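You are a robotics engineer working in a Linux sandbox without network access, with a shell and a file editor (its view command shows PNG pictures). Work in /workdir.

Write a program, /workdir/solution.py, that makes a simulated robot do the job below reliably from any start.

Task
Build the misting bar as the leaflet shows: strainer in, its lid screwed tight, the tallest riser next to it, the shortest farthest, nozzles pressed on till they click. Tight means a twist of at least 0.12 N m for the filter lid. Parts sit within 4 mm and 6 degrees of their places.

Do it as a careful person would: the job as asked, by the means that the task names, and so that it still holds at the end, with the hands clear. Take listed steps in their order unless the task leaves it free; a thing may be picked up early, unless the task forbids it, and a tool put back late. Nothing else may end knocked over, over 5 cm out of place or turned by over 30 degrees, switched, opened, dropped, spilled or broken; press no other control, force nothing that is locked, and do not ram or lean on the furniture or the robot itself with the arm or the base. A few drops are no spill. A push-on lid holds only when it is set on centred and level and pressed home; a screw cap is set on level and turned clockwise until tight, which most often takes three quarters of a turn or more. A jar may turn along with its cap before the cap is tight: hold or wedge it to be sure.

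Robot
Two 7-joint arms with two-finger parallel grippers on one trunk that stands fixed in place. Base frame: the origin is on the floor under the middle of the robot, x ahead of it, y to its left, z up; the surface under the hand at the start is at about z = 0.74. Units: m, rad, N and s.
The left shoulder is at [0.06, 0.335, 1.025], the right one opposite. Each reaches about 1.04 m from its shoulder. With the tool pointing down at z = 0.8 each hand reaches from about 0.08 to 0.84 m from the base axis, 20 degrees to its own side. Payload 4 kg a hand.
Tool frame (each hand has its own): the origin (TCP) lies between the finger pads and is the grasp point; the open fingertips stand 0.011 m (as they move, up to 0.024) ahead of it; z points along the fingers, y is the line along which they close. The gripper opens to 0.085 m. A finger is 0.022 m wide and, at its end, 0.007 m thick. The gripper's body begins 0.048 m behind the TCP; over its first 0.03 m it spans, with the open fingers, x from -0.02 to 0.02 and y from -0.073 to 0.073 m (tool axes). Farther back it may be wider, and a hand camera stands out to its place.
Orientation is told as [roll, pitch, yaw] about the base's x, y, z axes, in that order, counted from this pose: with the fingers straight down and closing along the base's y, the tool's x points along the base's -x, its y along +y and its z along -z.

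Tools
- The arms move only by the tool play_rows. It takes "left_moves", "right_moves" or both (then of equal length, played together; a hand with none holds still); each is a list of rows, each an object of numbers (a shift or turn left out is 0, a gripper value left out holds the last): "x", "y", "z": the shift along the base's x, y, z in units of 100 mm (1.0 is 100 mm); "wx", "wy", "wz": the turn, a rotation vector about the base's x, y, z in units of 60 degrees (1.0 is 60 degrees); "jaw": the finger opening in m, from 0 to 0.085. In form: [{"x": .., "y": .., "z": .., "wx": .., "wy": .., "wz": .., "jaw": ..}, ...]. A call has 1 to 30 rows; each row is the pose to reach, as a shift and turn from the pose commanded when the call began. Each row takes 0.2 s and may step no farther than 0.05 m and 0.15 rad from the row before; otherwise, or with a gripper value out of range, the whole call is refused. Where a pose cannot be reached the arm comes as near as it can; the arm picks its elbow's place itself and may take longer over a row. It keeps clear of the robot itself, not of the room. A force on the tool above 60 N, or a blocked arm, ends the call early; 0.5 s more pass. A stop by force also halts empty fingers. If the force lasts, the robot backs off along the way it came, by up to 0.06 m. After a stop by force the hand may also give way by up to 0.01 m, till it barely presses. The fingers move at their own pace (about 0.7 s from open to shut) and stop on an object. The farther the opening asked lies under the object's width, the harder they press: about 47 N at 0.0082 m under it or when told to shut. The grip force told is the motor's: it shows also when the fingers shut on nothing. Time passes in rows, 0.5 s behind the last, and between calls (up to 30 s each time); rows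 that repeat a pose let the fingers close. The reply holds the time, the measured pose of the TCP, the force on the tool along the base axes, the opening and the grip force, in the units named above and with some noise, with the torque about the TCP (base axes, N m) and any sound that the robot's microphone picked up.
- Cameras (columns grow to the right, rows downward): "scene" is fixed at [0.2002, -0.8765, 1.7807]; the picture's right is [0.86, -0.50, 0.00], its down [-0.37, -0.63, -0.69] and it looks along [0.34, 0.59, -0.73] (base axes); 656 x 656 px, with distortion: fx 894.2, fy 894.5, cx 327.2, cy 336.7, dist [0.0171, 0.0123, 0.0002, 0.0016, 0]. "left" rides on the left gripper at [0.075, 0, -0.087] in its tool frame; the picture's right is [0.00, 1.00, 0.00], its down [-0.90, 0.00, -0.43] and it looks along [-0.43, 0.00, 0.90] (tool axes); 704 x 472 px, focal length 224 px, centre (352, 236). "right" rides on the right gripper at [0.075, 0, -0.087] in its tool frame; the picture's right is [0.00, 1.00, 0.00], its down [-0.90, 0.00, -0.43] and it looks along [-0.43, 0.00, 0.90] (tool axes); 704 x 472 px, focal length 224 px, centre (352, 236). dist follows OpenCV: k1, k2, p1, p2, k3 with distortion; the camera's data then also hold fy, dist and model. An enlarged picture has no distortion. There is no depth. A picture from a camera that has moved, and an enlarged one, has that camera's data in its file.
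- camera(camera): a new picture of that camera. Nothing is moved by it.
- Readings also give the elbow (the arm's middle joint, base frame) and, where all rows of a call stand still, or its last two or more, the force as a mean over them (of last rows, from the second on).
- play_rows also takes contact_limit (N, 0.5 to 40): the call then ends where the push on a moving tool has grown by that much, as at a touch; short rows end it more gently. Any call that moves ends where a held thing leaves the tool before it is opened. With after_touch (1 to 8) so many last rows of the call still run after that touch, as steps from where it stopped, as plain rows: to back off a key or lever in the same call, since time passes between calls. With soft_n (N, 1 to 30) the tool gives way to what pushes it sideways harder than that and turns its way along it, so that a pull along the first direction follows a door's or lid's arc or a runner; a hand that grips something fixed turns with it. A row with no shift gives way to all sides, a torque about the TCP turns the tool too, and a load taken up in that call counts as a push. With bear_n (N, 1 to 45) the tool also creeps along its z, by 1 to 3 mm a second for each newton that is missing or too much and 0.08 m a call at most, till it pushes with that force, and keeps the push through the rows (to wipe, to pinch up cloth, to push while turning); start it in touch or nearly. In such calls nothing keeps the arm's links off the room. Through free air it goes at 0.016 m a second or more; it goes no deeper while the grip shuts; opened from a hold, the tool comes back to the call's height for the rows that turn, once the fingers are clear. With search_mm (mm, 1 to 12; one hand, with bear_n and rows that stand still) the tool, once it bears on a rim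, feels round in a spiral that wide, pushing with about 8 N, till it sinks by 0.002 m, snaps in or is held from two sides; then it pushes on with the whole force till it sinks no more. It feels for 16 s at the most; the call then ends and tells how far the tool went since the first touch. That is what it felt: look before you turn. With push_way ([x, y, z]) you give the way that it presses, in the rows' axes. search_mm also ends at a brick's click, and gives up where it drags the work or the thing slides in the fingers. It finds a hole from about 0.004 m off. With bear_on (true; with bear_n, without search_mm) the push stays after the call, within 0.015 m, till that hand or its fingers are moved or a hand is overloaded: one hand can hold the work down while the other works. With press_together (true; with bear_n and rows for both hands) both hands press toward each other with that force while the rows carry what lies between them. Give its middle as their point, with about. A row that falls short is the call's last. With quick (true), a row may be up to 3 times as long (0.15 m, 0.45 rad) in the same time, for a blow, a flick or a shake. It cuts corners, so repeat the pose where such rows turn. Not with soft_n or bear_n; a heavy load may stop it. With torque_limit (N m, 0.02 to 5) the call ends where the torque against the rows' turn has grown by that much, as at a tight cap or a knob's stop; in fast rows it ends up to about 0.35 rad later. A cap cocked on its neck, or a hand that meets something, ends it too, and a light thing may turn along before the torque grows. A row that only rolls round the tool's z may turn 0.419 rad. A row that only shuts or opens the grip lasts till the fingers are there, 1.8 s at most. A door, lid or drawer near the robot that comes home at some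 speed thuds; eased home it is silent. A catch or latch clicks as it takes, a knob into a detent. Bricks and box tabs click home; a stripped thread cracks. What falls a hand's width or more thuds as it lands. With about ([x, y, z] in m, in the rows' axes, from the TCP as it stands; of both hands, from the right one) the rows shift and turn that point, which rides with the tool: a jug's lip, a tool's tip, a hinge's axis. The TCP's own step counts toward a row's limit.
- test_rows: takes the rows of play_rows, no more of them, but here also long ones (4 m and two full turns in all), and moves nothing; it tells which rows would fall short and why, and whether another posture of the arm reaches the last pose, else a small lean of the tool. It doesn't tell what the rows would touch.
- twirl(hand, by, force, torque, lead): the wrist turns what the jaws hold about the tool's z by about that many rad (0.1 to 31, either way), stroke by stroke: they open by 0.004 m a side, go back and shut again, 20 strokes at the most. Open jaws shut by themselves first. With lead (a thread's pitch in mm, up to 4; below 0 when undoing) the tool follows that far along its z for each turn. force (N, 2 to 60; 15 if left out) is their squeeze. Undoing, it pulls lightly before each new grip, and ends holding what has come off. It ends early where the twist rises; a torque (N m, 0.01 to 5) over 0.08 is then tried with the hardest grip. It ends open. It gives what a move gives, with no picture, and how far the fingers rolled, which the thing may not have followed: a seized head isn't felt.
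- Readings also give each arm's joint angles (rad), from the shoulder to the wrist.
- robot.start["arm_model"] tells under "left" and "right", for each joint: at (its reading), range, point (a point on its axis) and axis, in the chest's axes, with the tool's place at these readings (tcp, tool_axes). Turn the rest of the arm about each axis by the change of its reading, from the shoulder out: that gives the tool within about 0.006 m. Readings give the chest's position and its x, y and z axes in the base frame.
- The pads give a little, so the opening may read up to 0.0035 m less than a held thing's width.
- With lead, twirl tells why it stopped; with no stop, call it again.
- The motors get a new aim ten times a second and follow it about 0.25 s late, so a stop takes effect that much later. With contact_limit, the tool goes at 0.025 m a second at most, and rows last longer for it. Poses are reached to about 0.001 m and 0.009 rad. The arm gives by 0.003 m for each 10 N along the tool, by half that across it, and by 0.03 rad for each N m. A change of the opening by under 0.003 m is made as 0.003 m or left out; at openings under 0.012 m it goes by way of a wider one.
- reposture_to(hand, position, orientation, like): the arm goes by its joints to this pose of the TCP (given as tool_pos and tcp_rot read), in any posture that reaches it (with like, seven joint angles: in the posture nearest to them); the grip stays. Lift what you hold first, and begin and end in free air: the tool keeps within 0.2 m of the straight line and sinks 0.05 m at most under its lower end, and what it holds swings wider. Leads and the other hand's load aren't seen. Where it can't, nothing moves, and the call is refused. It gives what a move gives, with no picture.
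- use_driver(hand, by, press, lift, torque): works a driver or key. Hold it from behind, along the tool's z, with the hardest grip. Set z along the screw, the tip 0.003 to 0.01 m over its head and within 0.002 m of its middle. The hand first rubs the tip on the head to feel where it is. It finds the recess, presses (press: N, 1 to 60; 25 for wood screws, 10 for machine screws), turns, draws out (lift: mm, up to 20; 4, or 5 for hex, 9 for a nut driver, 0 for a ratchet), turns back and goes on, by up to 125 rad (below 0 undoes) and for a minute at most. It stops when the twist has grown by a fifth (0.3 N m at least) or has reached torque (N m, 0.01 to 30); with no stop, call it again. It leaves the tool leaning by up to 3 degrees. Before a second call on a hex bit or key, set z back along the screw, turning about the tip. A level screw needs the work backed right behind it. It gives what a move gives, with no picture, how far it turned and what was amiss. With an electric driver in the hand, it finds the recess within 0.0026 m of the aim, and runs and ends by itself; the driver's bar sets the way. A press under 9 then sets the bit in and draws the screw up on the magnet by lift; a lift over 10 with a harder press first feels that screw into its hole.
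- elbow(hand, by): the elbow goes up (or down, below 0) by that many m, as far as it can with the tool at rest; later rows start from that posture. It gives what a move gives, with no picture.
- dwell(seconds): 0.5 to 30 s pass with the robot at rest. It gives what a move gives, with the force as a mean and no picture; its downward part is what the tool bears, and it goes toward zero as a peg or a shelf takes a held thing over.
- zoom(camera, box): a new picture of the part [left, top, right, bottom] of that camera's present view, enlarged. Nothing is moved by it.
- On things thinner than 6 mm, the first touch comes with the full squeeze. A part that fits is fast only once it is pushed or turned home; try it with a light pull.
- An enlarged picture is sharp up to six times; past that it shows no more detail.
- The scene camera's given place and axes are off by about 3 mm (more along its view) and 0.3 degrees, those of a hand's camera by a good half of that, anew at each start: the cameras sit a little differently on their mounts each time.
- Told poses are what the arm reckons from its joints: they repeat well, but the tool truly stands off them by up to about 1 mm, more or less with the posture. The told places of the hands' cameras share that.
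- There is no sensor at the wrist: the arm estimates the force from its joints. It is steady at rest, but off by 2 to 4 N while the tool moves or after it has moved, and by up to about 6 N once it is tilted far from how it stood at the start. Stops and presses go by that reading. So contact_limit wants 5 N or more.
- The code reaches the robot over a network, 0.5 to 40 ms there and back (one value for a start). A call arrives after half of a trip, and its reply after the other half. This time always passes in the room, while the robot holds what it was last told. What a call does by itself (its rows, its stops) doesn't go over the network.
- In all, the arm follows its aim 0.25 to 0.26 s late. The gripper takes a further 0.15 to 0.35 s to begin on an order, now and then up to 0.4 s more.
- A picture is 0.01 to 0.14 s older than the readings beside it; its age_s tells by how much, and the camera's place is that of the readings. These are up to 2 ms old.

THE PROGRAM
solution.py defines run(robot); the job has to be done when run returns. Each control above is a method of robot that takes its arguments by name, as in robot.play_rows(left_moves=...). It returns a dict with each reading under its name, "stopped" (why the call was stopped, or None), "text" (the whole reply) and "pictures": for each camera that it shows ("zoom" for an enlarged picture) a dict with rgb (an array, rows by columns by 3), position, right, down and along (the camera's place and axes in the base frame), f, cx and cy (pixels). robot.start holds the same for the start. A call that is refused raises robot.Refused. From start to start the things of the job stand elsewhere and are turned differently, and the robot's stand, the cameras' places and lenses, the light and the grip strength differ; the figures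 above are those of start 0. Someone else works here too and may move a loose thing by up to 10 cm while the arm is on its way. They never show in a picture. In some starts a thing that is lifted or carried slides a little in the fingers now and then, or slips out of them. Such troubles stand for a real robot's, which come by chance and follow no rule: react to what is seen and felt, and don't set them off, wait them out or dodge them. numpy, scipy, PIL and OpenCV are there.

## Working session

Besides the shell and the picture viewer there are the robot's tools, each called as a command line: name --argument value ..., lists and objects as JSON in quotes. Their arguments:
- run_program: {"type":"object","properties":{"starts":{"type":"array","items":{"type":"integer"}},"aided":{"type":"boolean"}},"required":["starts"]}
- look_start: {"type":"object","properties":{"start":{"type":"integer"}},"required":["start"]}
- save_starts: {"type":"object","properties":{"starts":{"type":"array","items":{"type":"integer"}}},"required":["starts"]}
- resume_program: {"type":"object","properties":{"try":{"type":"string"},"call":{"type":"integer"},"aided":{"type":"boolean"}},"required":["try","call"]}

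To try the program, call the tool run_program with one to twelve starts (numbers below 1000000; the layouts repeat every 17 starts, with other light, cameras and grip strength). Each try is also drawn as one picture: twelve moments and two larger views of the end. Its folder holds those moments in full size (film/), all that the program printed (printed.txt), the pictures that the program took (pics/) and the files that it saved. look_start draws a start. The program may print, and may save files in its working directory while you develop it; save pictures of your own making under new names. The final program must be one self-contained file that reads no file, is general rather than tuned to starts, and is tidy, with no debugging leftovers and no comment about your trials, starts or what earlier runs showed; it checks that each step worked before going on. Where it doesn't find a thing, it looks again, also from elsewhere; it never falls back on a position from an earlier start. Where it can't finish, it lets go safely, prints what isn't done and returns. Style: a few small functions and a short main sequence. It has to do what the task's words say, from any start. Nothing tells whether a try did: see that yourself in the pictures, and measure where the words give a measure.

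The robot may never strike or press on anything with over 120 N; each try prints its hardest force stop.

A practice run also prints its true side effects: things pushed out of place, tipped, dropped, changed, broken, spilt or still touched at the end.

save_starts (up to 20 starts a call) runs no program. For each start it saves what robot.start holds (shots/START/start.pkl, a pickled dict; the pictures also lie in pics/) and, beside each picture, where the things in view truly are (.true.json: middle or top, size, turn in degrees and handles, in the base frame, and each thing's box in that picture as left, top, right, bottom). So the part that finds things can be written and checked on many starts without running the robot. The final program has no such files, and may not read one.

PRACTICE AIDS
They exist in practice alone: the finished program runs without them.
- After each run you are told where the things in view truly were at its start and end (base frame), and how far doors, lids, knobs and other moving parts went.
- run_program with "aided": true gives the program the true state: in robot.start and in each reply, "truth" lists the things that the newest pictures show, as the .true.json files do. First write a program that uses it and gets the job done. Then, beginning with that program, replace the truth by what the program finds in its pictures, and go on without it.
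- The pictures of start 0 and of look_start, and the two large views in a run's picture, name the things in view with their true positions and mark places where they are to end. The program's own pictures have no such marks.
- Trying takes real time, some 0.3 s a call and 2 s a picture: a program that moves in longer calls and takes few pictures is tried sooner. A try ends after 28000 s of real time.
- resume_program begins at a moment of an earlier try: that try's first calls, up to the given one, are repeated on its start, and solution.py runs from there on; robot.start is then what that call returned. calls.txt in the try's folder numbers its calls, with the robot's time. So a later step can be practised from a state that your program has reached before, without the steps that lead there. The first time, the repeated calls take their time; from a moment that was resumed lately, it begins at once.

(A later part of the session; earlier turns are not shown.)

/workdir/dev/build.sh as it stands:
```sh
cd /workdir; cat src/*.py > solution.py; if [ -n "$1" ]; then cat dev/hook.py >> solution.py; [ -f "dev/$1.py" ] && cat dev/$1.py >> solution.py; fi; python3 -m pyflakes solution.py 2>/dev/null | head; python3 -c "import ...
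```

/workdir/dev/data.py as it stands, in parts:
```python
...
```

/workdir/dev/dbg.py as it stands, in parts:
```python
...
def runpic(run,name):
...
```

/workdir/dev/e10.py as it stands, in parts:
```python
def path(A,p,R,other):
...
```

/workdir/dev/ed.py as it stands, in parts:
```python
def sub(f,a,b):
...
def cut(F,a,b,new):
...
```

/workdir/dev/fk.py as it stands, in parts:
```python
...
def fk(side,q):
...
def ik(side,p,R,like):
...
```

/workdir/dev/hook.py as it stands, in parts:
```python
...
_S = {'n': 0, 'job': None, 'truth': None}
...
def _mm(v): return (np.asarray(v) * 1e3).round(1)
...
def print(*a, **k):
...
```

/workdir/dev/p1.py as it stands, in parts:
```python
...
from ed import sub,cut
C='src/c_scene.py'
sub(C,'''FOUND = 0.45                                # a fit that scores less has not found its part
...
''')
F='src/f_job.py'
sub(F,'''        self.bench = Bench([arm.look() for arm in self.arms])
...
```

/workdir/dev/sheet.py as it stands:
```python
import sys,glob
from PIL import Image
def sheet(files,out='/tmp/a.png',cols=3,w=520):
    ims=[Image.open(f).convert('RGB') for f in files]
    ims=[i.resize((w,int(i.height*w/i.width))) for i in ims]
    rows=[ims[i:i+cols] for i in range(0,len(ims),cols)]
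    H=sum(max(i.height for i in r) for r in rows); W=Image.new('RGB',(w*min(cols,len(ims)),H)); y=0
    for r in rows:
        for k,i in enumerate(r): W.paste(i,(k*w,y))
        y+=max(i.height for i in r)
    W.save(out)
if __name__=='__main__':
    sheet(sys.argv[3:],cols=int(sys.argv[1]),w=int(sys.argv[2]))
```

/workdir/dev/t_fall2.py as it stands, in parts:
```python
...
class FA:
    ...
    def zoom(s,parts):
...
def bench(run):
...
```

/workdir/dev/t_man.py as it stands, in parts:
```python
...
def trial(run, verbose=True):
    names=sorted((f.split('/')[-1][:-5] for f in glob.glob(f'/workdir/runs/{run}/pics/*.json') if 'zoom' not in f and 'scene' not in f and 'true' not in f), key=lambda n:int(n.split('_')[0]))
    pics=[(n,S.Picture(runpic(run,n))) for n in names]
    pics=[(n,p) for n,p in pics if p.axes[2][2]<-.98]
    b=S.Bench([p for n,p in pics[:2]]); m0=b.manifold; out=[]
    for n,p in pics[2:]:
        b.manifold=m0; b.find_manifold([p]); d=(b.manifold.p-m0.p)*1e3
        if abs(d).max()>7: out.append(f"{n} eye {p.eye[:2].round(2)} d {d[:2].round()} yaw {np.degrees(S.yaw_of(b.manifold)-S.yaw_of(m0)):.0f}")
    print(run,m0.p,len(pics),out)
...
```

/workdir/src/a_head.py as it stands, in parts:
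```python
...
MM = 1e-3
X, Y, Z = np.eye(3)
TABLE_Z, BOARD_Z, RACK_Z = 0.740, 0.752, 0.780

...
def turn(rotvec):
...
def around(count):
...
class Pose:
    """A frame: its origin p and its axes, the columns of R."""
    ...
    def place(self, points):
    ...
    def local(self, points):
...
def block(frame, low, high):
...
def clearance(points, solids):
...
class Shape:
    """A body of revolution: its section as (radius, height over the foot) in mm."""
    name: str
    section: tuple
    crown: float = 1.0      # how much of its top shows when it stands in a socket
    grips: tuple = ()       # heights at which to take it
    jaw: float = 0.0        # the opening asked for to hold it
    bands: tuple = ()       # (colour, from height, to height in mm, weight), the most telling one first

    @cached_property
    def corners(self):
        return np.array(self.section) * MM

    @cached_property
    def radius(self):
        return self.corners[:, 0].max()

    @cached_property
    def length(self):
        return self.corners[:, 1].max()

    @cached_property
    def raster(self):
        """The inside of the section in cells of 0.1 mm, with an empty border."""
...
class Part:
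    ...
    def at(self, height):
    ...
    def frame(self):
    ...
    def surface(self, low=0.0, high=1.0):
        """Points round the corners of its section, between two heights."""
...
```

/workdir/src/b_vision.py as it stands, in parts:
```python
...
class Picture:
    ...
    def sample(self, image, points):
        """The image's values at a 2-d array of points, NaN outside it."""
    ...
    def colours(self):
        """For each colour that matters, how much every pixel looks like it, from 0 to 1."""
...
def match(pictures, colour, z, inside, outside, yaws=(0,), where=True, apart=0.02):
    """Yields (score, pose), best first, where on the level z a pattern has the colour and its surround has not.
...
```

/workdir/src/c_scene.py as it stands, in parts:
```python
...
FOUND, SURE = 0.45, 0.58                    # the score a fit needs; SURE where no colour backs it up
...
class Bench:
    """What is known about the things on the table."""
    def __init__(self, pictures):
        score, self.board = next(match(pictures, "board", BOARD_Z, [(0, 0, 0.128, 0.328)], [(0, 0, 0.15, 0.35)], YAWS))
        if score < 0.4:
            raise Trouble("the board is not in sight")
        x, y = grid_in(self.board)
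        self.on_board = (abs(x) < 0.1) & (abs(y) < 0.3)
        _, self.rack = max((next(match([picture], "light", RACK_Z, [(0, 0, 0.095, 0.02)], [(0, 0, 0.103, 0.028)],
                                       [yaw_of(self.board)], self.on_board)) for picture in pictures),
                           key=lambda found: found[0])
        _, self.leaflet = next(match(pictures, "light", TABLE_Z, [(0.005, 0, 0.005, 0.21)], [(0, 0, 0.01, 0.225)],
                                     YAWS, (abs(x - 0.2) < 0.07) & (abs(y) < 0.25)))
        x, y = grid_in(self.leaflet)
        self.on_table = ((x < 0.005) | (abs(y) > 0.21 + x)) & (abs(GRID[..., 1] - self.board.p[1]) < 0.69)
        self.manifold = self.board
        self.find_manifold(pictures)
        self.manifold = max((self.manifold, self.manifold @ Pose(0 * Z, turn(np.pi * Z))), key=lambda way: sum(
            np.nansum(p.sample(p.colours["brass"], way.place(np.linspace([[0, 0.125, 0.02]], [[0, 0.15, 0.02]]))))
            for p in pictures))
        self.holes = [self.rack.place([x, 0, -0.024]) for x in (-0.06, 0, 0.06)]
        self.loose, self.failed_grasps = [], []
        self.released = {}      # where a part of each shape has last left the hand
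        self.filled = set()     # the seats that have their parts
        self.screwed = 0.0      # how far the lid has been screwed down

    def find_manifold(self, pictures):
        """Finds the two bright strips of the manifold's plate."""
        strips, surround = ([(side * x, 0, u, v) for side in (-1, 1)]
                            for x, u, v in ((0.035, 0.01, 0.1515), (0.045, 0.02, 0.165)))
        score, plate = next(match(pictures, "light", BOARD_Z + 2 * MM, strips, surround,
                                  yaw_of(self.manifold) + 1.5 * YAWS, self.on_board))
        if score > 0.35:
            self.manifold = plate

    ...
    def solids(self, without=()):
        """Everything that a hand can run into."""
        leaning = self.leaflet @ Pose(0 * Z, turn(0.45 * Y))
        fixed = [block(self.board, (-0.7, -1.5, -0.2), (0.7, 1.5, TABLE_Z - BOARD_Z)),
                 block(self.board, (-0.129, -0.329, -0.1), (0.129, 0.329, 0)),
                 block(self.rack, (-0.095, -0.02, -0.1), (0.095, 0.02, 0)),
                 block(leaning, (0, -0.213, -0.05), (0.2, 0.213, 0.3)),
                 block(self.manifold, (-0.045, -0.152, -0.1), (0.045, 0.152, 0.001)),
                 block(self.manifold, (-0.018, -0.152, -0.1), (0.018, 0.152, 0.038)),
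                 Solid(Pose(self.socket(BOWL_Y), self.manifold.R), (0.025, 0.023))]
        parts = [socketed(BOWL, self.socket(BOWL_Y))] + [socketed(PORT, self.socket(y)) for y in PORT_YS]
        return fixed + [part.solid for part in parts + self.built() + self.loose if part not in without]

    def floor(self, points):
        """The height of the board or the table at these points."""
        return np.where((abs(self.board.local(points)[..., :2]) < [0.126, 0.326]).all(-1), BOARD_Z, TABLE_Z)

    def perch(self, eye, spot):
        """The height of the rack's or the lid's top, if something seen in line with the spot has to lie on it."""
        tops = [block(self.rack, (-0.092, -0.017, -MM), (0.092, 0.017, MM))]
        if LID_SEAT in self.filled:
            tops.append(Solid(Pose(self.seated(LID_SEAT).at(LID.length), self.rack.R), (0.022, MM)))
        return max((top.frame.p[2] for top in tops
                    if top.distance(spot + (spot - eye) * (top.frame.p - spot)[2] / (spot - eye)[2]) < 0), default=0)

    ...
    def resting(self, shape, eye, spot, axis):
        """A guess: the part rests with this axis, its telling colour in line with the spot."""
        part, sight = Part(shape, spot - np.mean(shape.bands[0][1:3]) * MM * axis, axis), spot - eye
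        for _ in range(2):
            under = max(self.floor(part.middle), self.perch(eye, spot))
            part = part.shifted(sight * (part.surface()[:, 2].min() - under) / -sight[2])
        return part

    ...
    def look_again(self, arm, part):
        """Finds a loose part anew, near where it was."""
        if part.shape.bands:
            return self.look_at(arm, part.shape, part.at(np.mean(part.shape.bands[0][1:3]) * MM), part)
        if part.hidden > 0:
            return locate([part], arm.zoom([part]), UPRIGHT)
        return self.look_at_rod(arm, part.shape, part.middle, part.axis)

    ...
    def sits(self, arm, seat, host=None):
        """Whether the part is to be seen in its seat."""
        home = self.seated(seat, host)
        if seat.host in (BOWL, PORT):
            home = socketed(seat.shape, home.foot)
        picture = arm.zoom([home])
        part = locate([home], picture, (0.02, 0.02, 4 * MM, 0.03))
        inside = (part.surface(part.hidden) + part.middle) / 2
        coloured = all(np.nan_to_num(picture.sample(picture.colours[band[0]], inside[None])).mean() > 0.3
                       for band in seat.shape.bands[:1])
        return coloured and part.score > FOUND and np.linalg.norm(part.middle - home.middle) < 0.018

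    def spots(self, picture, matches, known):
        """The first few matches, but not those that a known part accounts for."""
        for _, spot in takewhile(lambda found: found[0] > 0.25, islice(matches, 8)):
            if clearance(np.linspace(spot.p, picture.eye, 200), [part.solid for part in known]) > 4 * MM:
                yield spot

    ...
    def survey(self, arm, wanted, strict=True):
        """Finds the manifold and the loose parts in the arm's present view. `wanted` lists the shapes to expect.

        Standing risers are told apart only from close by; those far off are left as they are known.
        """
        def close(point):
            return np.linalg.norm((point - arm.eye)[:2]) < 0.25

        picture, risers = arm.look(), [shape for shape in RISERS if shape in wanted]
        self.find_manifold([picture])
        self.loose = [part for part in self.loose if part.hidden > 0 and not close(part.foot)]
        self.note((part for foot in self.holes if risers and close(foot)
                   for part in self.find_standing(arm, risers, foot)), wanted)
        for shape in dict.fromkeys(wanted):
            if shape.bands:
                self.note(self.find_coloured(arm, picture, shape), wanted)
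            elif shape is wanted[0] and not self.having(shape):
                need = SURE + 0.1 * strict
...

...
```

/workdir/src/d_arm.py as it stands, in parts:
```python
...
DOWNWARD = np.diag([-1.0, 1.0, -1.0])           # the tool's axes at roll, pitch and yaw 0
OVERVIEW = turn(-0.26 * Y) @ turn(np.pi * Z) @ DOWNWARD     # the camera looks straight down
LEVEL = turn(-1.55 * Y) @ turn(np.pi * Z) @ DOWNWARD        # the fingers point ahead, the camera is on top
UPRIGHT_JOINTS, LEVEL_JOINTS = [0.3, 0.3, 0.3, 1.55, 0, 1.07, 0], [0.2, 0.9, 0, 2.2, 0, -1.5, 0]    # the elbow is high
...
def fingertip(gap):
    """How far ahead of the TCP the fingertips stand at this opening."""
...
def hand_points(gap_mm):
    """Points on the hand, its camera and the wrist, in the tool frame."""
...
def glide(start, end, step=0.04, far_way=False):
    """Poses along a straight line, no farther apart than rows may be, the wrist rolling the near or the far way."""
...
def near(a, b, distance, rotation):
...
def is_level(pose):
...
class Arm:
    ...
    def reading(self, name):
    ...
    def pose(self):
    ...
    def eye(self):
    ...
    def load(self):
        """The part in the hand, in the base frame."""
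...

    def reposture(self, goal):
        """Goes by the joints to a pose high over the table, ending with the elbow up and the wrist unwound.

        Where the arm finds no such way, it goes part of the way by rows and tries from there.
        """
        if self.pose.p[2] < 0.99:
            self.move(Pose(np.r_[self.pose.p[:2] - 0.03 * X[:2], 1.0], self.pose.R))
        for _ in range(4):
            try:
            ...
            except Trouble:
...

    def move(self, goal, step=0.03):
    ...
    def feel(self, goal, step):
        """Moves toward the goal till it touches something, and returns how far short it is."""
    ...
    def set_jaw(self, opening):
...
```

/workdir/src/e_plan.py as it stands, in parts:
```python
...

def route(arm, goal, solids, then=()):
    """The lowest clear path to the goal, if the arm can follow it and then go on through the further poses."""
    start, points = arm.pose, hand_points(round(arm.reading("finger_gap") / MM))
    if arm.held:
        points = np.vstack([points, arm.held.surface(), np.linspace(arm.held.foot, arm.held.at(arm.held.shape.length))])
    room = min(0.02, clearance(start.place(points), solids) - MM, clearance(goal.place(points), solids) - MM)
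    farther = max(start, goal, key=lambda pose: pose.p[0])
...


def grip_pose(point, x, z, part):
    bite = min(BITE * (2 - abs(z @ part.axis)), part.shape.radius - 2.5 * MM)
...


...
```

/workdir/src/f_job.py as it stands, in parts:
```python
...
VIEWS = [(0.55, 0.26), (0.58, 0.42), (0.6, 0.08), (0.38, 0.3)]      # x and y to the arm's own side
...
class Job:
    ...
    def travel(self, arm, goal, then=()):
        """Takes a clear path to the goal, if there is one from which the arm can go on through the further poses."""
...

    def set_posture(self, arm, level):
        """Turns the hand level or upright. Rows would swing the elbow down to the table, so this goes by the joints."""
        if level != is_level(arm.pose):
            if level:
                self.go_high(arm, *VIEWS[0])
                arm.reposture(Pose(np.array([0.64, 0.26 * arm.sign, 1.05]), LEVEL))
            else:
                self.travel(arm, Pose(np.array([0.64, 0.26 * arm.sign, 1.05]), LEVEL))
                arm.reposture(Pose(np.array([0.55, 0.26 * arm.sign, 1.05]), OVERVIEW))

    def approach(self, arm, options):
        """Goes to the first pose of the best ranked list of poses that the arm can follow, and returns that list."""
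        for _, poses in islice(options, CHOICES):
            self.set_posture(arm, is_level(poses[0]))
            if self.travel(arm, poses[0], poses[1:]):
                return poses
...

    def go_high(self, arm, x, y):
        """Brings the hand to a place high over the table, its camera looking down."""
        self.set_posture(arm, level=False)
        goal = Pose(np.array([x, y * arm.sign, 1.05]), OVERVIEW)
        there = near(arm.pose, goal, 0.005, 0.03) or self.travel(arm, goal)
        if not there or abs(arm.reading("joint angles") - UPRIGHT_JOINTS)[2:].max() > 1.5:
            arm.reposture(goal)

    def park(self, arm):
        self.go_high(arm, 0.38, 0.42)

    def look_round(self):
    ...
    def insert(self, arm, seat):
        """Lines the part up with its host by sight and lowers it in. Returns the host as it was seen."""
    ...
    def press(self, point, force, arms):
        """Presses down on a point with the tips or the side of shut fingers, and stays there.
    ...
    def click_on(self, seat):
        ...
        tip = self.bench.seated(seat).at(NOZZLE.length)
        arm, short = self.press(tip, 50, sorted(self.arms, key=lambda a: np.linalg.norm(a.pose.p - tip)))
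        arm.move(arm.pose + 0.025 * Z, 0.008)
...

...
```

```bash
cd /workdir && cat dev/ed.py && python3 - <<'E'
import sys; sys.path.insert(0,'dev')
from ed import *
sub('src/a_head.py','''    @cached_property
    def raster(self):''','''    @cached_property
    def waist(self):
        """The height at which it has its most telling colour."""
        return np.mean(self.bands[0][1:3]) * MM

    @cached_property
    def raster(self):''')
sub('src/c_scene.py','spot - np.mean(shape.bands[0][1:3]) * MM * axis','spot - shape.waist * axis')
sub('src/c_scene.py','part.at(np.mean(part.shape.bands[0][1:3]) * MM)','part.at(part.shape.waist)')
cut('src/c_scene.py','        inside = (part.surface(part.hidden)','    def spots(','''        if seat.shape.bands:
            ring = np.array([[part.at(seat.shape.waist) + turn(a * Z) @ X * 0.7 * seat.shape.radius for a in around(16)]])
            if np.nan_to_num(picture.sample(picture.colours[seat.shape.bands[0][0]], ring)).mean() < 0.3:
                return False
        return part.score > FOUND and np.linalg.norm(part.middle - home.middle) < 0.018

''')
sub('src/c_scene.py','''        self.find_manifold([picture])
        self.loose = [''','''        if abs(arm.eye - self.manifold.p)[1] < 0.4:
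            self.find_manifold([picture])
        self.loose = [''')
sub('src/f_job.py','self.press(tip, 50,','self.press(tip, 40,')
cut('src/f_job.py','    def set_posture(','    def approach(','''    def set_posture(self, arm, level):
        """Turns the hand level or upright. Rows would swing the elbow down to the table, so this goes by the joints."""
        if level == is_level(arm.pose):
            return
        upright, flat = Pose(np.array([0.55, 0.26 * arm.sign, 1.05]), OVERVIEW), Pose(np.array([0.64, 0.26 * arm.sign, 1.05]), LEVEL)
        if not level:
            self.travel(arm, flat)
            arm.reposture(upright)
        elif arm.held and (low := low_turn(arm, self.bench)) and self.travel(arm, low[0]) and arm.is_unwound():
            arm.reposture(low[1])
        else:
            self.go_high(arm, *VIEWS[0])
            arm.reposture(flat)

''')
sub('src/f_job.py','''        if not there or abs(arm.reading("joint angles") - UPRIGHT_JOINTS)[2:].max() > 1.5:''','''        if not (there and arm.is_unwound()):''')
sub('src/d_arm.py','''    def reposture(self, goal):
        """Goes by the joints to a pose high over the table, ending with the elbow up and the wrist unwound.
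''','''    def is_unwound(self):
        return abs(self.reading("joint angles") - UPRIGHT_JOINTS)[2:].max() < 1.5

    def reposture(self, goal):
        """Goes by the joints to a pose in free air, ending with the elbow up and the wrist unwound.
''')
sub('src/d_arm.py','''        if self.pose.p[2] < 0.99:
            self.move(Pose(np.r_[self.pose.p[:2] - 0.03 * X[:2], 1.0], self.pose.R))''','''        if self.pose.p[2] < goal.p[2] - 0.06:
            self.move(Pose(np.r_[self.pose.p[:2] - 0.03 * X[:2], goal.p[2] - 0.05], self.pose.R))''')
sub('src/e_plan.py','''def grip_pose(''','''def low_turn(arm, bench):
    """Two poses low over the board between which the hand can be turned level with its load, if there is room."""
    y = bench.manifold.p[1] + 0.285 * arm.sign
    upright, flat = Pose(np.array([0.54, y, 0.91]), OVERVIEW), Pose(np.array([0.67, y, 0.885]), LEVEL)
    line = glide(upright, flat)
    arc = [pose + 0.065 * np.sin(np.pi * (k + 1) / len(line)) * (X - Z) for k, pose in enumerate(line)]
    points = carried_points(arm)
    if all(clearance(pose.place(points), bench.solids()) > 0.015 for pose in arc):
        return upright, flat
    return None


def grip_pose(''')
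sub('src/e_plan.py','''    start, points = arm.pose, hand_points(round(arm.reading("finger_gap") / MM))
    if arm.held:
        points = np.vstack([points, arm.held.surface(), np.linspace(arm.held.foot, arm.held.at(arm.held.shape.length))])
''','''    start, points = arm.pose, carried_points(arm)
''')
sub('src/e_plan.py','''def route(''','''def carried_points(arm):
    """Points on the hand and on what it holds, in the tool frame."""
    points, held = hand_points(round(arm.reading("finger_gap") / MM)), arm.held
    return np.vstack([points, held.surface(), np.linspace(held.foot, held.at(held.shape.length))]) if held else points


def route(''')
E
cat > /tmp/t.py <<'E'
import sys; sys.path.insert(0,'/workdir/dev')
from fk import *
from dbg import load
M=load('d'); X,Y,Z=np.eye(3)
for side,s,y in (('right',-1,-.335),('right',-1,-.185),('left',1,.235),('left',1,.385)):
    U,L=M.Pose(np.array([.54,y,.91]),M.OVERVIEW),M.Pose(np.array([.67,y,.885]),M.LEVEL)
    a=ik(side,U.p,U.R,np.array([.3,.4,.3,1.7,0,.8,0])); b=ik(side,L.p,L.R,np.array([.2,1.1,0,2.2,0,-1.8,0]))
    T=np.array([fk(side,a+(b-a)*u)[0] for u in np.linspace(0,1,5)])
    arc=np.array([U.p+u*(L.p-U.p)+.065*np.sin(np.pi*u)*(X-Z) for u in np.linspace(0,1,5)])
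    print(side,y,a.round(2),b.round(2),'zmin',T[:,2].min(),((T-arc)[1:4]*1e3).round().tolist())
E
python3 /tmp/t.py
```

```text
def sub(f,a,b):
    f='/workdir/'+f; s=open(f).read(); assert s.count(a)==1,(f,a,s.count(a)); open(f,'w').write(s.replace(a,b))
def cut(F,a,b,new):
    F='/workdir/'+F; s=open(F).read(); i=s.index(a); j=s.index(b,i) if b else len(s); open(F,'w').write(s[:i]+new+s[j:])
right -0.335 [ 0.14  0.39  0.21  1.89 -0.16  0.61  0.16] [ 0.03  1.16  0.07  2.26 -0.01 -1.82 -0.06] zmin 0.8352543811743898 [[14.0, -28.0, -3.0], [18.0, -34.0, 3.0], [17.0, -20.0, 1.0]]
right -0.185 [ 0.54  0.44  0.27  1.81 -0.06  0.65 -0.27] [ 0.31  1.15 -0.17  2.16 -0.39 -1.76  0.09] zmin 0.8348646685101354 [[8.0, 50.0, -3.0], [11.0, 66.0, 2.0], [13.0, 45.0, 2.0]]
left 0.235 [ 0.41  0.42  0.25  1.86 -0.08  0.63 -0.13] [ 0.22  1.15 -0.1   2.21 -0.27 -1.79  0.03] zmin 0.8340990610209195 [[14.0, -26.0, -3.0], [17.0, -35.0, 2.0], [16.0, -24.0, 1.0]]
left 0.385 [-0.    0.4   0.19  1.88 -0.2   0.62  0.31] [-0.06  1.16  0.15  2.25  0.13 -1.82 -0.1 ] zmin 0.8371133086972504 [[9.0, 55.0, -2.0], [13.0, 68.0, 5.0], [15.0, 42.0, 3.0]]
```

```bash
cd /workdir && python3 - <<'E'
import sys; sys.path.insert(0,'dev')
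from ed import *
cut('src/e_plan.py','def low_turn(','def grip_pose(','''def turning_poses(arm, bench, height):
    """An upright and a level pose beside the manifold, between which the joints swing the hand without a detour."""
    rotation = turn(bench.manifold.p[1] / 0.55 * Z)
    frame = Pose(arm.shoulder - rotation @ arm.shoulder + height * Z, rotation)
    return (frame @ Pose(np.array([0.54, 0.28 * arm.sign, 0.025]), OVERVIEW),
            frame @ Pose(np.array([0.67, 0.28 * arm.sign, 0]), LEVEL))


def room_to_turn(arm, upright, level, solids):
    """Whether the hand and its load stay clear as they swing out and down between the two poses."""
    line, points = glide(upright, level), carried_points(arm)
    arc = [pose + np.sin(np.pi * k / len(line)) * np.array([0.08, 0, -0.065]) for k, pose in enumerate(line, 1)]
    return all(clearance(pose.place(points), solids) > 0.015 for pose in arc)


''')
cut('src/f_job.py','    def set_posture(','    def approach(','''    def set_posture(self, arm, level):
        """Turns the hand level or upright. Rows would swing the elbow down to the table, so this goes by the joints."""
        if level == is_level(arm.pose):
            return
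        low, high = (turning_poses(arm, self.bench, height) for height in (0.885, 1.025))
        if not level:
            self.travel(arm, high[1])
            arm.reposture(high[0])
        elif arm.held and room_to_turn(arm, *low, self.bench.solids()) and self.travel(arm, low[0]) and arm.is_unwound():
            arm.reposture(low[1])
        else:
            self.go_upright(arm, high[0])
            arm.reposture(high[1])

    def go_upright(self, arm, goal):
        if not ((near(arm.pose, goal, 0.005, 0.03) or self.travel(arm, goal)) and arm.is_unwound()):
            arm.reposture(goal)

''')
cut('src/f_job.py','        goal = Pose(np.array([x, y * arm.sign, 1.05]), OVERVIEW)','    def park(','''        self.go_upright(arm, Pose(np.array([x, y * arm.sign, 1.05]), OVERVIEW))

''')
E
cat > /tmp/t.py <<'E'
import sys; sys.path.insert(0,'/workdir/dev')
from fk import *
from dbg import load
import types
M=load('e'); X,Y,Z=np.eye(3)
for side,s,my,h in (('right',-1,-.05,.885),('right',-1,.1,.885),('left',1,-.05,.885),('left',1,.1,.885),('right',-1,.1,1.025),('left',1,-.05,1.025)):
    arm=types.SimpleNamespace(sign=s,shoulder=np.array([.06,.335*s,1.025])); b=types.SimpleNamespace(manifold=M.Pose(np.array([.65,my,.75]),np.eye(3)))
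    U,L=M.turning_poses(arm,b,h)
    a=ik(side,U.p,U.R,np.array(M.UPRIGHT_JOINTS)); b=ik(side,L.p,L.R,np.array(M.LEVEL_JOINTS))
    T=np.array([fk(side,a+(b-a)*u)[0] for u in np.linspace(0,1,5)])
    arc=np.array([U.p+u*(L.p-U.p)+np.sin(np.pi*u)*np.array([.08,0,-.065]) for u in np.linspace(0,1,5)])
    print(side,my,U.p,L.p,a.round(2),b.round(2),'zmin %.3f'%T[:,2].min(),((T-arc)[2]*1e3).round().tolist())
E
python3 /tmp/t.py
```

```text
right -0.05 [ 0.543 -0.324  0.91 ] [ 0.672 -0.336  0.885] [ 0.22  0.4   0.26  1.88 -0.14  0.62  0.01] [ 0.09  1.15  0.02  2.25 -0.17 -1.8  -0.06] zmin 0.835 [4.0, -10.0, 3.0]
right 0.1 [ 0.522 -0.194  0.91 ] [ 0.65  -0.171  0.885] [ 0.44  0.4   0.18  1.88 -0.07  0.61 -0.04] [ 0.3   1.16 -0.06  2.25 -0.14 -1.82  0.01] zmin 0.834 [0.0, 28.0, 1.0]
left -0.05 [0.533 0.237 0.91 ] [0.662 0.225 0.885] [ 0.36  0.4   0.2   1.88 -0.09  0.61 -0.02] [ 0.23  1.15 -0.03  2.25 -0.15 -1.81 -0.01] zmin 0.834 [3.0, -16.0, 1.0]
left 0.1 [0.542 0.368 0.91 ] [0.67  0.391 0.885] [ 0.15  0.4   0.29  1.88 -0.16  0.62  0.03] [ 0.02  1.15  0.05  2.24 -0.18 -1.79 -0.09] zmin 0.836 [1.0, 23.0, 3.0]
right 0.1 [ 0.522 -0.194  1.05 ] [ 0.65  -0.171  1.025] [ 0.45  0.24  0.19  1.61 -0.03  1.04 -0.08] [ 0.3   0.71 -0.06  2.34 -0.16 -1.46  0.05] zmin 0.967 [2.0, 45.0, -6.0]
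left -0.05 [0.533 0.237 1.05 ] [0.662 0.225 1.025] [ 0.39  0.24  0.23  1.61 -0.04  1.04 -0.07] [ 0.24  0.71 -0.02  2.34 -0.16 -1.46  0.03] zmin 0.967 [6.0, -33.0, -5.0]
```

```bash
cd /workdir && sed -i 's/for height in (0.885, 1.025))/for height in (0.885, 1.04))/' src/f_job.py && sh dev/build.sh dropC
```

```text
1534 solution.py
```

run_program --starts '[2,8,11,15]' --aided true

```text
start 2: the program ran to its end; ended at 892 s after 665 calls; force stops 0; side effects: none; picture: runs/039_start2/film.png
truly, at the start (base frame, m): strainer middle [0.579, 0.22, 0.778], turned -58.0 degrees; tall riser middle [0.68, -0.117, 0.827], turned -90.0 degrees; medium riser middle [0.74, -0.117, 0.812], turned -90.0 degrees; short riser middle [0.62, -0.117, 0.797], turned -90.0 degrees; filter lid middle [0.73, 0.333, 0.769], turned -90.0 degrees; mist nozzle middle [0.658, -0.154, 0.762], turned -103.0 degrees; mist nozzle middle [0.712, -0.157, 0.762], turned -5.0 degrees; mist nozzle middle [0.766, -0.165, 0.762], turned 120.0 degrees; mist manifold middle [0.68, 0.099, 0.789], turned -90.0 degrees; green potting board middle [0.67, 0.098, 0.76], turned -90.0 degrees
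truly, at the end (base frame, m): strainer middle [0.579, 0.22, 0.778], turned -58.0 degrees; tall riser middle [0.68, 0.113, 0.86], turned -68.0 degrees; medium riser middle [0.68, 0.048, 0.845], turned -72.0 degrees; short riser middle [0.68, -0.017, 0.83], turned -83.0 degrees; filter lid middle [0.73, 0.333, 0.769], turned -90.0 degrees; mist nozzle middle [0.68, 0.113, 0.933], turned 27.0 degrees; mist nozzle middle [0.68, -0.017, 0.873], turned -113.0 degrees; mist nozzle middle [0.68, 0.048, 0.903], turned 157.0 degrees
Trying again: DROPPED nozzle at [695. -60. 950.]
Trying again: DROPPED nozzle at [ 522. -176.  855.]
Trying again: DROPPED nozzle at [ 505. -322.  796.]
Trying again: the right arm stopped: stopped (right hand): the held thing left the tool; the commanded pose is now the measured one
Trying again: the right arm stopped: stopped in row 16 (right hand): the held thing left the tool; the commanded pose is now the measured one
The misting bar is built.

start 8: the program ran to its end; ended at 757 s after 570 calls; force stops 0; side effects: none; picture: runs/039_start8/film.png
truly, at the start (base frame, m): strainer middle [0.578, 0.222, 0.778], turned 63.0 degrees; tall riser middle [0.68, -0.217, 0.827], turned -90.0 degrees; medium riser middle [0.74, -0.217, 0.812], turned -90.0 degrees; short riser middle [0.62, -0.217, 0.797], turned -90.0 degrees; filter lid middle [0.772, 0.283, 0.769], turned -99.0 degrees; mist nozzle middle [0.657, -0.312, 0.762], turned 12.0 degrees; mist nozzle middle [0.68, -0.25, 0.762], turned 4.0 degrees; mist nozzle middle [0.753, -0.323, 0.762], turned -34.0 degrees; mist manifold middle [0.68, 0.0, 0.789], turned -90.0 degrees; green potting board middle [0.67, -0.002, 0.76], turned -90.0 degrees
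truly, at the end (base frame, m): strainer middle [0.578, 0.222, 0.778], turned 63.0 degrees; tall riser middle [0.68, 0.013, 0.86], turned -71.0 degrees; medium riser middle [0.68, -0.052, 0.845], turned -77.0 degrees; short riser middle [0.68, -0.117, 0.83], turned -83.0 degrees; filter lid middle [0.772, 0.283, 0.769], turned -99.0 degrees; mist nozzle middle [0.68, 0.013, 0.933], turned 147.0 degrees; mist nozzle middle [0.68, -0.052, 0.903], turned 168.0 degrees; mist nozzle middle [0.68, -0.117, 0.873], turned 27.0 degrees
Trying again: DROPPED nozzle at [ 549. -280.  895.]
Trying again: DROPPED nozzle at [ 644. -128.  927.]
Trying again: DROPPED nozzle at [623. -36. 947.]
Trying again: the right arm stopped: stopped in row 14 (right hand): the held thing left the tool; the commanded pose is now the measured one
The misting bar is built.

start 11: the program ran to its end; ended at 983 s after 555 calls; force stops 0; side effects: none; picture: runs/039_start11/film.png
truly, at the start (base frame, m): strainer middle [0.65, 0.249, 0.778], turned -175.0 degrees; tall riser middle [0.68, -0.217, 0.827], turned -90.0 degrees; medium riser middle [0.74, -0.217, 0.812], turned -90.0 degrees; short riser middle [0.62, -0.217, 0.797], turned -90.0 degrees; filter lid middle [0.782, 0.293, 0.769], turned -69.0 degrees; mist nozzle middle [0.637, -0.274, 0.762], turned -51.0 degrees; mist nozzle middle [0.629, -0.379, 0.751], turned -144.0 degrees; mist nozzle middle [0.732, -0.343, 0.75], turned -83.0 degrees; mist manifold middle [0.68, 0.0, 0.789], turned -90.0 degrees
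truly, at the end (base frame, m): strainer middle [0.65, 0.249, 0.778], turned -175.0 degrees; tall riser middle [0.68, 0.013, 0.86], turned -73.0 degrees; medium riser middle [0.68, -0.052, 0.845], turned -80.0 degrees; short riser middle [0.681, -0.117, 0.83], turned -81.0 degrees; filter lid middle [0.782, 0.293, 0.769], turned -69.0 degrees; mist nozzle middle [0.68, -0.052, 0.903], turned -170.0 degrees; mist nozzle middle [0.654, -0.06, 0.769], turned -143.0 degrees; mist nozzle middle [0.68, 0.013, 0.933], turned 178.0 degrees
Trying again: DROPPED nozzle at [ 576. -310.  858.]
Trying again: DROPPED nozzle at [ 666. -200.  907.]
Trying again: the nozzle cannot be made out in the hand
Trying again: DROPPED nozzle at [633. -74. 939.]
Trying again: no hand can get at the nozzle
Trying again: no hand can get at the nozzle
Trying again: no hand can get at the nozzle
Trying again: no hand can get at the nozzle
Trying again: no hand can get at the nozzle
Trying again: no hand can get at the nozzle
Trying again: no hand can get at the nozzle
Trying again: no hand can get at the nozzle
Giving up: 8 tries have failed
Not done: nozzle on the short riser

start 15: the program ran to its end; ended at 642 s after 454 calls; force stops 0; side effects: none; picture: runs/039_start15/film.png
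truly, at the start (base frame, m): strainer middle [0.587, 0.225, 0.778], turned -173.0 degrees; tall riser middle [0.63, -0.267, 0.827], turned -90.0 degrees; medium riser middle [0.69, -0.267, 0.812], turned -90.0 degrees; short riser middle [0.57, -0.267, 0.797], turned -90.0 degrees; filter lid middle [0.678, 0.25, 0.769], turned 28.0 degrees; mist nozzle middle [0.56, -0.373, 0.762], turned -174.0 degrees; mist nozzle middle [0.665, -0.417, 0.75], turned -74.0 degrees; mist nozzle middle [0.771, -0.311, 0.75], turned 3.0 degrees; mist manifold middle [0.63, -0.05, 0.789], turned -90.0 degrees; green potting board middle [0.62, -0.052, 0.76], turned -90.0 degrees
truly, at the end (base frame, m): strainer middle [0.587, 0.225, 0.778], turned -173.0 degrees; tall riser middle [0.63, -0.037, 0.86], turned -66.0 degrees; medium riser middle [0.63, -0.102, 0.845], turned -64.0 degrees; short riser middle [0.63, -0.167, 0.83], turned -65.0 degrees; filter lid middle [0.678, 0.25, 0.769], turned 28.0 degrees; mist nozzle middle [0.63, -0.102, 0.903], turned 145.0 degrees; mist nozzle middle [0.63, -0.037, 0.933], turned -89.0 degrees; mist nozzle middle [0.63, -0.167, 0.873], turned -29.0 degrees
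Trying again: DROPPED nozzle at [ 555. -347.  867.]
Trying again: DROPPED nozzle at [ 657. -307.  905.]
Trying again: DROPPED nozzle at [ 547. -204.  950.]
The misting bar is built.
```

```bash
cd /workdir
grep "look_at nozzle\|>>" runs/039_start11/log.txt | sed 's/  */ /g' | cut -c1-120 | tail -32 | head -22; f=$(grep "look_at nozzle" runs/039_start11/log.txt | tail -3 | sed 's/.*fit#\([0-9]*\) .*/\1/'); echo $f; python3 dev/sheet.py 4 300 $(for n in $f; do ls runs/039_start11/f$(printf %03d $n)_*; done); grep -n "camera\|zoom" runs/039_start11/calls.txt | tail -3 | cut -c1-150
```

```text
[ 446.9] fit#85 look_at nozzle 0.72 foot [659.3 -67.5 770.7] tilt 124.7 err [-0.5 2.4 -6.3] tilt 124
[ 461.9] fit#86 look_at nozzle 0.70 foot [ 746. -340.8 749.9] tilt 90.0 err [ 0.1 1. -0.1] tilt 90
[ 489.6] fit#87 look_at nozzle 0.64 foot [ 484.1 -133.1 749.9] tilt 90.0 err [-1.3 1.4 -0.1] tilt 90
[ 489.6] fit#88 look_at nozzle 0.45 foot [ 743. -248.1 777.7] tilt 151.9 err [ 5. -4.3 2.3] tilt 88
[ 489.6] fit#89 look_at nozzle 0.73 foot [659.3 -67.5 770.7] tilt 124.9 err [-0.5 2.4 -6.3] tilt 124
[ 497.6] fit#90 look_at nozzle 0.74 foot [ 484.7 -133.4 749.9] tilt 90.0 err [-0.7 1. -0.1] tilt 90
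[ 559.9] fit#97 look_at nozzle 0.65 foot [ 752.7 -257.1 761.8] tilt 90.0 err [ 0.9 1.9 -0.2] tilt 88
[ 559.9] fit#98 look_at nozzle 0.61 foot [660.8 -62.6 770.7] tilt 124.7 err [ 1. 7.3 -6.3] tilt 124
[ 596.5] fit#99 look_at nozzle 0.47 foot [ 748.8 -260.4 761.9] tilt 90.0 err [-2.8 -1.2 -0.1] tilt 88
[ 623.0] fit#100 look_at nozzle 0.62 foot [ 485. -315.7 749.9] tilt 90.0 err [-1. 1. -0.1] tilt 90
[ 623.0] fit#101 look_at nozzle 0.61 foot [660.9 -62.6 770.7] tilt 124.8 err [ 1.1 7.3 -6.3] tilt 124
[ 631.3] fit#102 look_at nozzle 0.78 foot [ 484.5 -315.4 749.9] tilt 90.0 err [-1.5 0.9 -0.1] tilt 90
[ 694.1] fit#109 look_at nozzle 0.60 foot [660.8 -62.5 770.7] tilt 124.7 err [ 1. 7.4 -6.3] tilt 124
[ 694.1] >> Trying again: no hand can get at the nozzle
[ 694.1] fit#113 look_at nozzle 0.61 foot [660.8 -62.6 770.7] tilt 124.7 err [ 1. 7.3 -6.3] tilt 124
[ 694.1] >> Trying again: no hand can get at the nozzle
[ 760.1] fit#117 look_at nozzle 0.62 foot [660.2 -57.2 770.5] tilt 124.2 err [ 0.3 12.8 -6.4] tilt 124
[ 760.1] >> Trying again: no hand can get at the nozzle
[ 796.4] fit#121 look_at nozzle 0.64 foot [660.2 -57.2 770.5] tilt 124.1 err [ 0.2 12.8 -6.4] tilt 124
[ 796.4] >> Trying again: no hand can get at the nozzle
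[ 832.9] fit#125 look_at nozzle 0.74 foot [659.3 -67.5 770.8] tilt 125.1 err [-0.5 2.4 -6.2] tilt 124
[ 832.9] >> Trying again: no hand can get at the nozzle
134 138 139
551:551 979.1 s zoom
552:552 979.2 s zoom
553:553 979.2 s zoom
```

View /tmp/a.png

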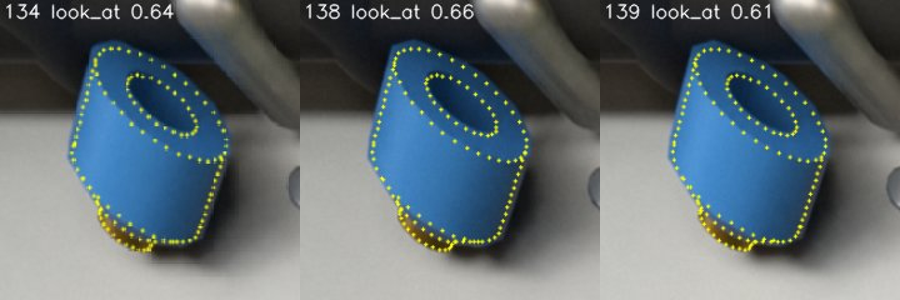

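```bash
cd /workdir && cat dev/t_fall2.py | head -50; cat > dev/x1.py <<'E'
def run(robot):
    job = Job(robot); _S['job'] = job; job.look_round(); b = job.bench
    print('manifold', _mm(b.manifold.p))
    for name, p in (('board', [-0.075, -0.03, 0]), ('plate', [-0.036, -0.085, 0]), ('plate', [-0.036, -0.02, 0]), ('pipe', [0, -0.085, 0.035]), ('pipe', [0, 0.045, 0.035])):
        arm = job.right; point = b.manifold.place(p); R = turn(np.pi / 2 * Z) @ DOWNWARD if name != 'pipe' else turn(np.pi / 2 * Z) @ DOWNWARD
        arm.set_jaw(0); pose = Pose(point + fingertip(0) * Z, R)
        if not job.travel(arm, pose + 0.03 * Z): print('no way'); continue
        arm.feel(pose + -0.012 * Z, 2 * MM); print(name, p, _mm(arm.pose.p[2] - fingertip(0)), arm.reading('wrist_force'))
        arm.move(arm.pose + 0.03 * Z)
    job.go_high(arm, .5, .2); arm.move(Pose(b.manifold.place([-0.2, -0.04, 0.1]), turn(-0.9 * Y) @ turn(np.pi * Z) @ DOWNWARD)); arm.set_jaw(.085)
    _I.fromarray(robot.zoom(camera='right', box=[230, 120, 470, 280])['pictures']['zoom']['rgb']).save('side.png')
E
sh dev/build.sh x1
```

```text
import sys; sys.path.insert(0,'/workdir/dev')
from dbg import *
S=load('e')
class FA:
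    def __init__(s,run,n):
        s.run,s.n=run,n; s.pic=S.Picture(runpic(run,n)); s.eye=s.pic.eye
        s.z=[]
        for f in sorted(glob.glob(f'/workdir/runs/{run}/pics/*_zoom.json')):
            d=json.load(open(f))
            if np.linalg.norm(np.array(d['position'])-s.eye)<1e-3: s.z.append(f.split('/')[-1][:-5])
    def look(s): return s.pic
    def zoom(s,parts):
        pts=np.vstack([p.surface(p.hidden) for p in parts]); best=s.pic
        for n in s.z:
            p=S.Picture(runpic(s.run,n))
            if p.shows(pts).all() and p.f>best.f: best=p
        return best
def bench(run):
    L=sorted(glob.glob(f'/workdir/runs/{run}/pics/*_left.json'))[2]; R=sorted(glob.glob(f'/workdir/runs/{run}/pics/*_right.json'))[2]
    return S.Bench([S.Picture(runpic(run,f.split('/')[-1][:-5])) for f in (L,R)])
def show(p): return f"{p.shape.name[:2]} {p.score:.2f} {(p.at(p.shape.length/2)*1e3).round()} t{np.degrees(S.angle(p.axis,S.Z)):.0f}"
if __name__=='__main__':
    B=bench('023_start2')
    for n in ('271_right','302_right','332_right','367_right'):
        A=FA('023_start2',n); t=time.time(); print(n,[show(p) for p in B.find_fallen(A,A.pic,S.RISERS[0])],round(time.time()-t,1))
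    B=bench('023_start14')
    for f in sorted(glob.glob('/workdir/runs/023_start14/pics/*_right.json'))[3:6]+sorted(glob.glob('/workdir/runs/023_start14/pics/*_left.json'))[3:5]:
        n=f.split('/')[-1][:-5]; A=FA('023_start14',n); t=time.time(); print(n,[show(p) for f in B.stands for p in B.find_standing(A,S.RISERS,f)],round(time.time()-t,1),[show(p) for p in B.find_fallen(A,A.pic,S.RISERS[0])])
1530 solution.py
```

run_program --starts '[8]' --aided true

```text
start 8: the program ran to its end; ended at 77 s after 47 calls; force stops 0; side effects: none; picture: runs/040_start8/film.png
truly, at the start (base frame, m): strainer middle [0.578, 0.222, 0.778], turned 63.0 degrees; tall riser middle [0.68, -0.217, 0.827], turned -90.0 degrees; medium riser middle [0.74, -0.217, 0.812], turned -90.0 degrees; short riser middle [0.62, -0.217, 0.797], turned -90.0 degrees; filter lid middle [0.772, 0.283, 0.769], turned -99.0 degrees; mist nozzle middle [0.657, -0.312, 0.762], turned 12.0 degrees; mist nozzle middle [0.68, -0.25, 0.762], turned 4.0 degrees; mist nozzle middle [0.753, -0.323, 0.762], turned -34.0 degrees; mist manifold middle [0.68, 0.0, 0.789], turned -90.0 degrees; green potting board middle [0.67, -0.002, 0.76], turned -90.0 degrees
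truly, at the end (base frame, m): strainer middle [0.578, 0.222, 0.778], turned 63.0 degrees; tall riser middle [0.68, -0.217, 0.827], turned -90.0 degrees; medium riser middle [0.74, -0.217, 0.812], turned -90.0 degrees; short riser middle [0.62, -0.217, 0.797], turned -90.0 degrees; filter lid middle [0.772, 0.283, 0.769], turned -99.0 degrees; mist nozzle middle [0.657, -0.314, 0.762], turned -79.0 degrees; mist nozzle middle [0.68, -0.252, 0.762], turned -86.0 degrees; mist nozzle middle [0.755, -0.32, 0.763], turned 59.0 degrees; green potting board middle [0.67, -0.002, 0.76], turned -90.0 degrees; mist manifold middle [0.68, 0.0, 0.789], turned -90.0 degrees; misting bar leaflet middle [0.933, 0.007, 0.873], turned -88.0 degrees
manifold [678.   2. 754.]
board [-0.075, -0.03, 0] 752.1 [0.2 1.3 0.5]
plate [-0.036, -0.085, 0] 757.9 [-2.6  2.  -0.8]
plate [-0.036, -0.02, 0] 757.8 [-2.1  1.8 -0.3]
pipe [0, -0.085, 0.035] 789.5 [0.4 2.5 0. ]
pipe [0, 0.045, 0.035] 789.4 [-2.8  1.9 -0.8]
```

View /workdir/runs/040_start8/side.png

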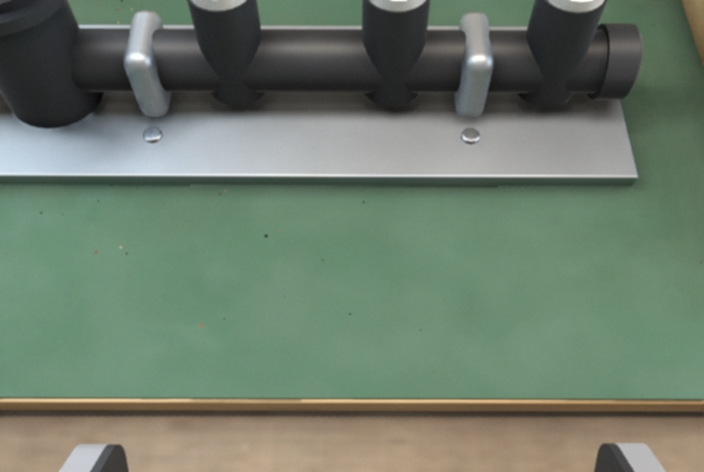

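```bash
cd /workdir && python3 - <<'E'
import sys; sys.path.insert(0,'dev')
from ed import *
sub('src/a_head.py','TABLE_Z, BOARD_Z, RACK_Z = 0.740, 0.752, 0.780','TABLE_Z, BOARD_Z, PLATE_Z, RACK_Z = 0.740, 0.752, 0.758, 0.780')
sub('src/c_scene.py','match(pictures, "light", BOARD_Z + 2 * MM,','match(pictures, "light", PLATE_Z,')
sub('src/c_scene.py','np.linspace([[0, 0.125, 0.02]], [[0, 0.15, 0.02]])','np.linspace([[0, 0.125, 0.016]], [[0, 0.15, 0.016]])')
sub('src/c_scene.py','''                 block(self.manifold, (-0.045, -0.152, -0.1), (0.045, 0.152, 0.001)),
                 block(self.manifold, (-0.018, -0.152, -0.1), (0.018, 0.152, 0.038)),
''','''                 block(self.manifold, (-0.045, -0.152, -0.1), (0.045, 0.152, 0)),
                 block(self.manifold, (-0.014, -0.152, -0.1), (0.014, 0.152, 0.03)),
                 *(block(self.manifold, (-0.017, y - 0.005, -0.1), (0.017, y + 0.005, 0.033)) for y in (-0.084, 0.046)),
''')
cut('src/c_scene.py','''        """The height of the board or the table at these points."""''','    def perch(','''        """The height of the manifold's plate, the board or the table at these points."""
        levels = (self.manifold, [0.045, 0.152]), (self.board, [0.126, 0.326])
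        return np.select([(abs(frame.local(points)[..., :2]) < half).all(-1) for frame, half in levels],
                         [PLATE_Z, BOARD_Z], TABLE_Z)

''')
E
cat > dev/t_man2.py <<'E'
import sys; sys.path.insert(0,'/workdir/dev')
from dbg import *
S=load('c')
MAN={0:(.63,-.05),2:(.68,.099),8:(.68,0),11:(.68,0),15:(.63,-.05),16:(.68,0),18:(.68,0)}
for run in sys.argv[1:]:
    T=np.array(MAN[int(run.split('start')[1])])
    names=sorted((f.split('/')[-1][:-5] for f in glob.glob(f'/workdir/runs/{run}/pics/*.json') if 'zoom' not in f and 'scene' not in f and 'true' not in f), key=lambda n:int(n.split('_')[0]))
    pics=[S.Picture(runpic(run,n)) for n in names[:40]]; pics=[p for p in pics if p.axes[2][2]<-.98]
    for z in (.754,.758):
        S.PLATE_Z=z; b=S.Bench(pics[:2]); m0=b.manifold; out={}
        for p in pics[2:]:
            b.manifold=m0; b.find_manifold([p]); out.setdefault(tuple(p.eye[:2].round(2).tolist()),set()).add(tuple(((b.manifold.p[:2]-T)*1e3).round().astype(int).tolist()))
        print(run,z,((m0.p[:2]-T)*1e3).round(),' '.join(f"{k}:{list(v)[:2]}" for k,v in sorted(out.items())).replace(' ',''))
E
python3 dev/t_man2.py 037_start2 037_start8 037_start11 037_start15 039_start11 039_start15 039_start2 | cut -c1-260
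```

```text
037_start2 0.754 [ 4. -1.] (0.6,-0.26):[(6,3),(6,5)](0.6,0.26):[(4,-1)](0.63,-0.42):[(6,-3),(6,-65)](0.65,-0.08):[(6,1)]
037_start2 0.758 [4. 1.] (0.6,-0.26):[(6,1),(4,1)](0.6,0.26):[(4,-1),(2,-1)](0.63,-0.42):[(4,-69),(4,-7)](0.65,-0.08):[(4,-1)]
037_start8 0.754 [ 0. -2.] (0.43,-0.3):[(-2,2)](0.43,0.3):[(4,-2)](0.6,-0.26):[(-2,0),(-2,2)](0.6,0.26):[(4,-2)](0.63,-0.42):[(-2,2),(-2,4)](0.63,0.42):[(4,-6)](0.65,-0.08):[(-2,0)](0.65,0.08):[(2,-2)]
037_start8 0.758 [0. 0.] (0.43,-0.3):[(-4,0)](0.43,0.3):[(2,0)](0.6,-0.26):[(-2,0),(-2,-2)](0.6,0.26):[(2,0)](0.63,-0.42):[(-2,0),(-2,-2)](0.63,0.42):[(4,-2)](0.65,-0.08):[(-2,0)](0.65,0.08):[(0,-2)]
037_start11 0.754 [ 2. -4.] (0.43,-0.3):[(4,4)](0.43,0.3):[(2,-4)](0.6,-0.26):[(2,4),(2,2)](0.6,0.26):[(4,-4),(2,-4)](0.63,-0.42):[(2,10),(2,8)](0.63,0.42):[(2,-4)](0.65,-0.08):[(0,2)](0.65,0.08):[(2,-2)]
037_start11 0.758 [0. 0.] (0.43,-0.3):[(2,2)](0.43,0.3):[(0,0)](0.6,-0.26):[(0,2),(2,2)](0.6,0.26):[(2,-2)](0.63,-0.42):[(2,4),(2,6)](0.63,0.42):[(2,0)](0.65,-0.08):[(0,2)](0.65,0.08):[(2,-2)]
037_start15 0.754 [ 2. -6.] (0.6,-0.26):[(2,-6),(2,-4)](0.6,0.26):[(2,-6)](0.63,-0.42):[(2,-6)]
037_start15 0.758 [ 0. -4.] (0.6,-0.26):[(2,-6),(0,-6)](0.6,0.26):[(2,-4)](0.63,-0.42):[(2,-10)]
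039_start11 0.754 [ 2. -4.] (0.43,-0.3):[(4,4)](0.6,-0.26):[(2,4)](0.6,0.26):[(4,-2),(4,-4)](0.63,-0.42):[(2,6),(2,8)](0.65,-0.08):[(0,2),(2,2)]
039_start11 0.758 [0. 0.] (0.43,-0.3):[(2,2)](0.6,-0.26):[(0,2),(2,2)](0.6,0.26):[(2,-2),(2,0)](0.63,-0.42):[(2,4),(2,6)](0.65,-0.08):[(0,2),(0,0)]
039_start15 0.754 [ 0. -6.] (0.6,-0.26):[(2,-6),(0,-6)](0.6,0.26):[(2,-6)](0.63,-0.42):[(2,-6)]
039_start15 0.758 [ 0. -4.] (0.6,-0.26):[(2,-8),(0,-6)](0.6,0.26):[(0,-4),(2,-4)](0.63,-0.42):[(2,-10)]
039_start2 0.754 [4. 1.] (0.6,-0.26):[(6,3),(6,5)](0.6,0.26):[(4,-1)](0.63,-0.42):[(6,-61),(6,-65)](0.65,-0.08):[(6,1)]
039_start2 0.758 [4. 1.] (0.6,-0.26):[(6,1),(4,1)](0.6,0.26):[(2,-1),(4,1)](0.63,-0.42):[(4,-69),(4,-65)](0.65,-0.08):[(4,-1)]
```

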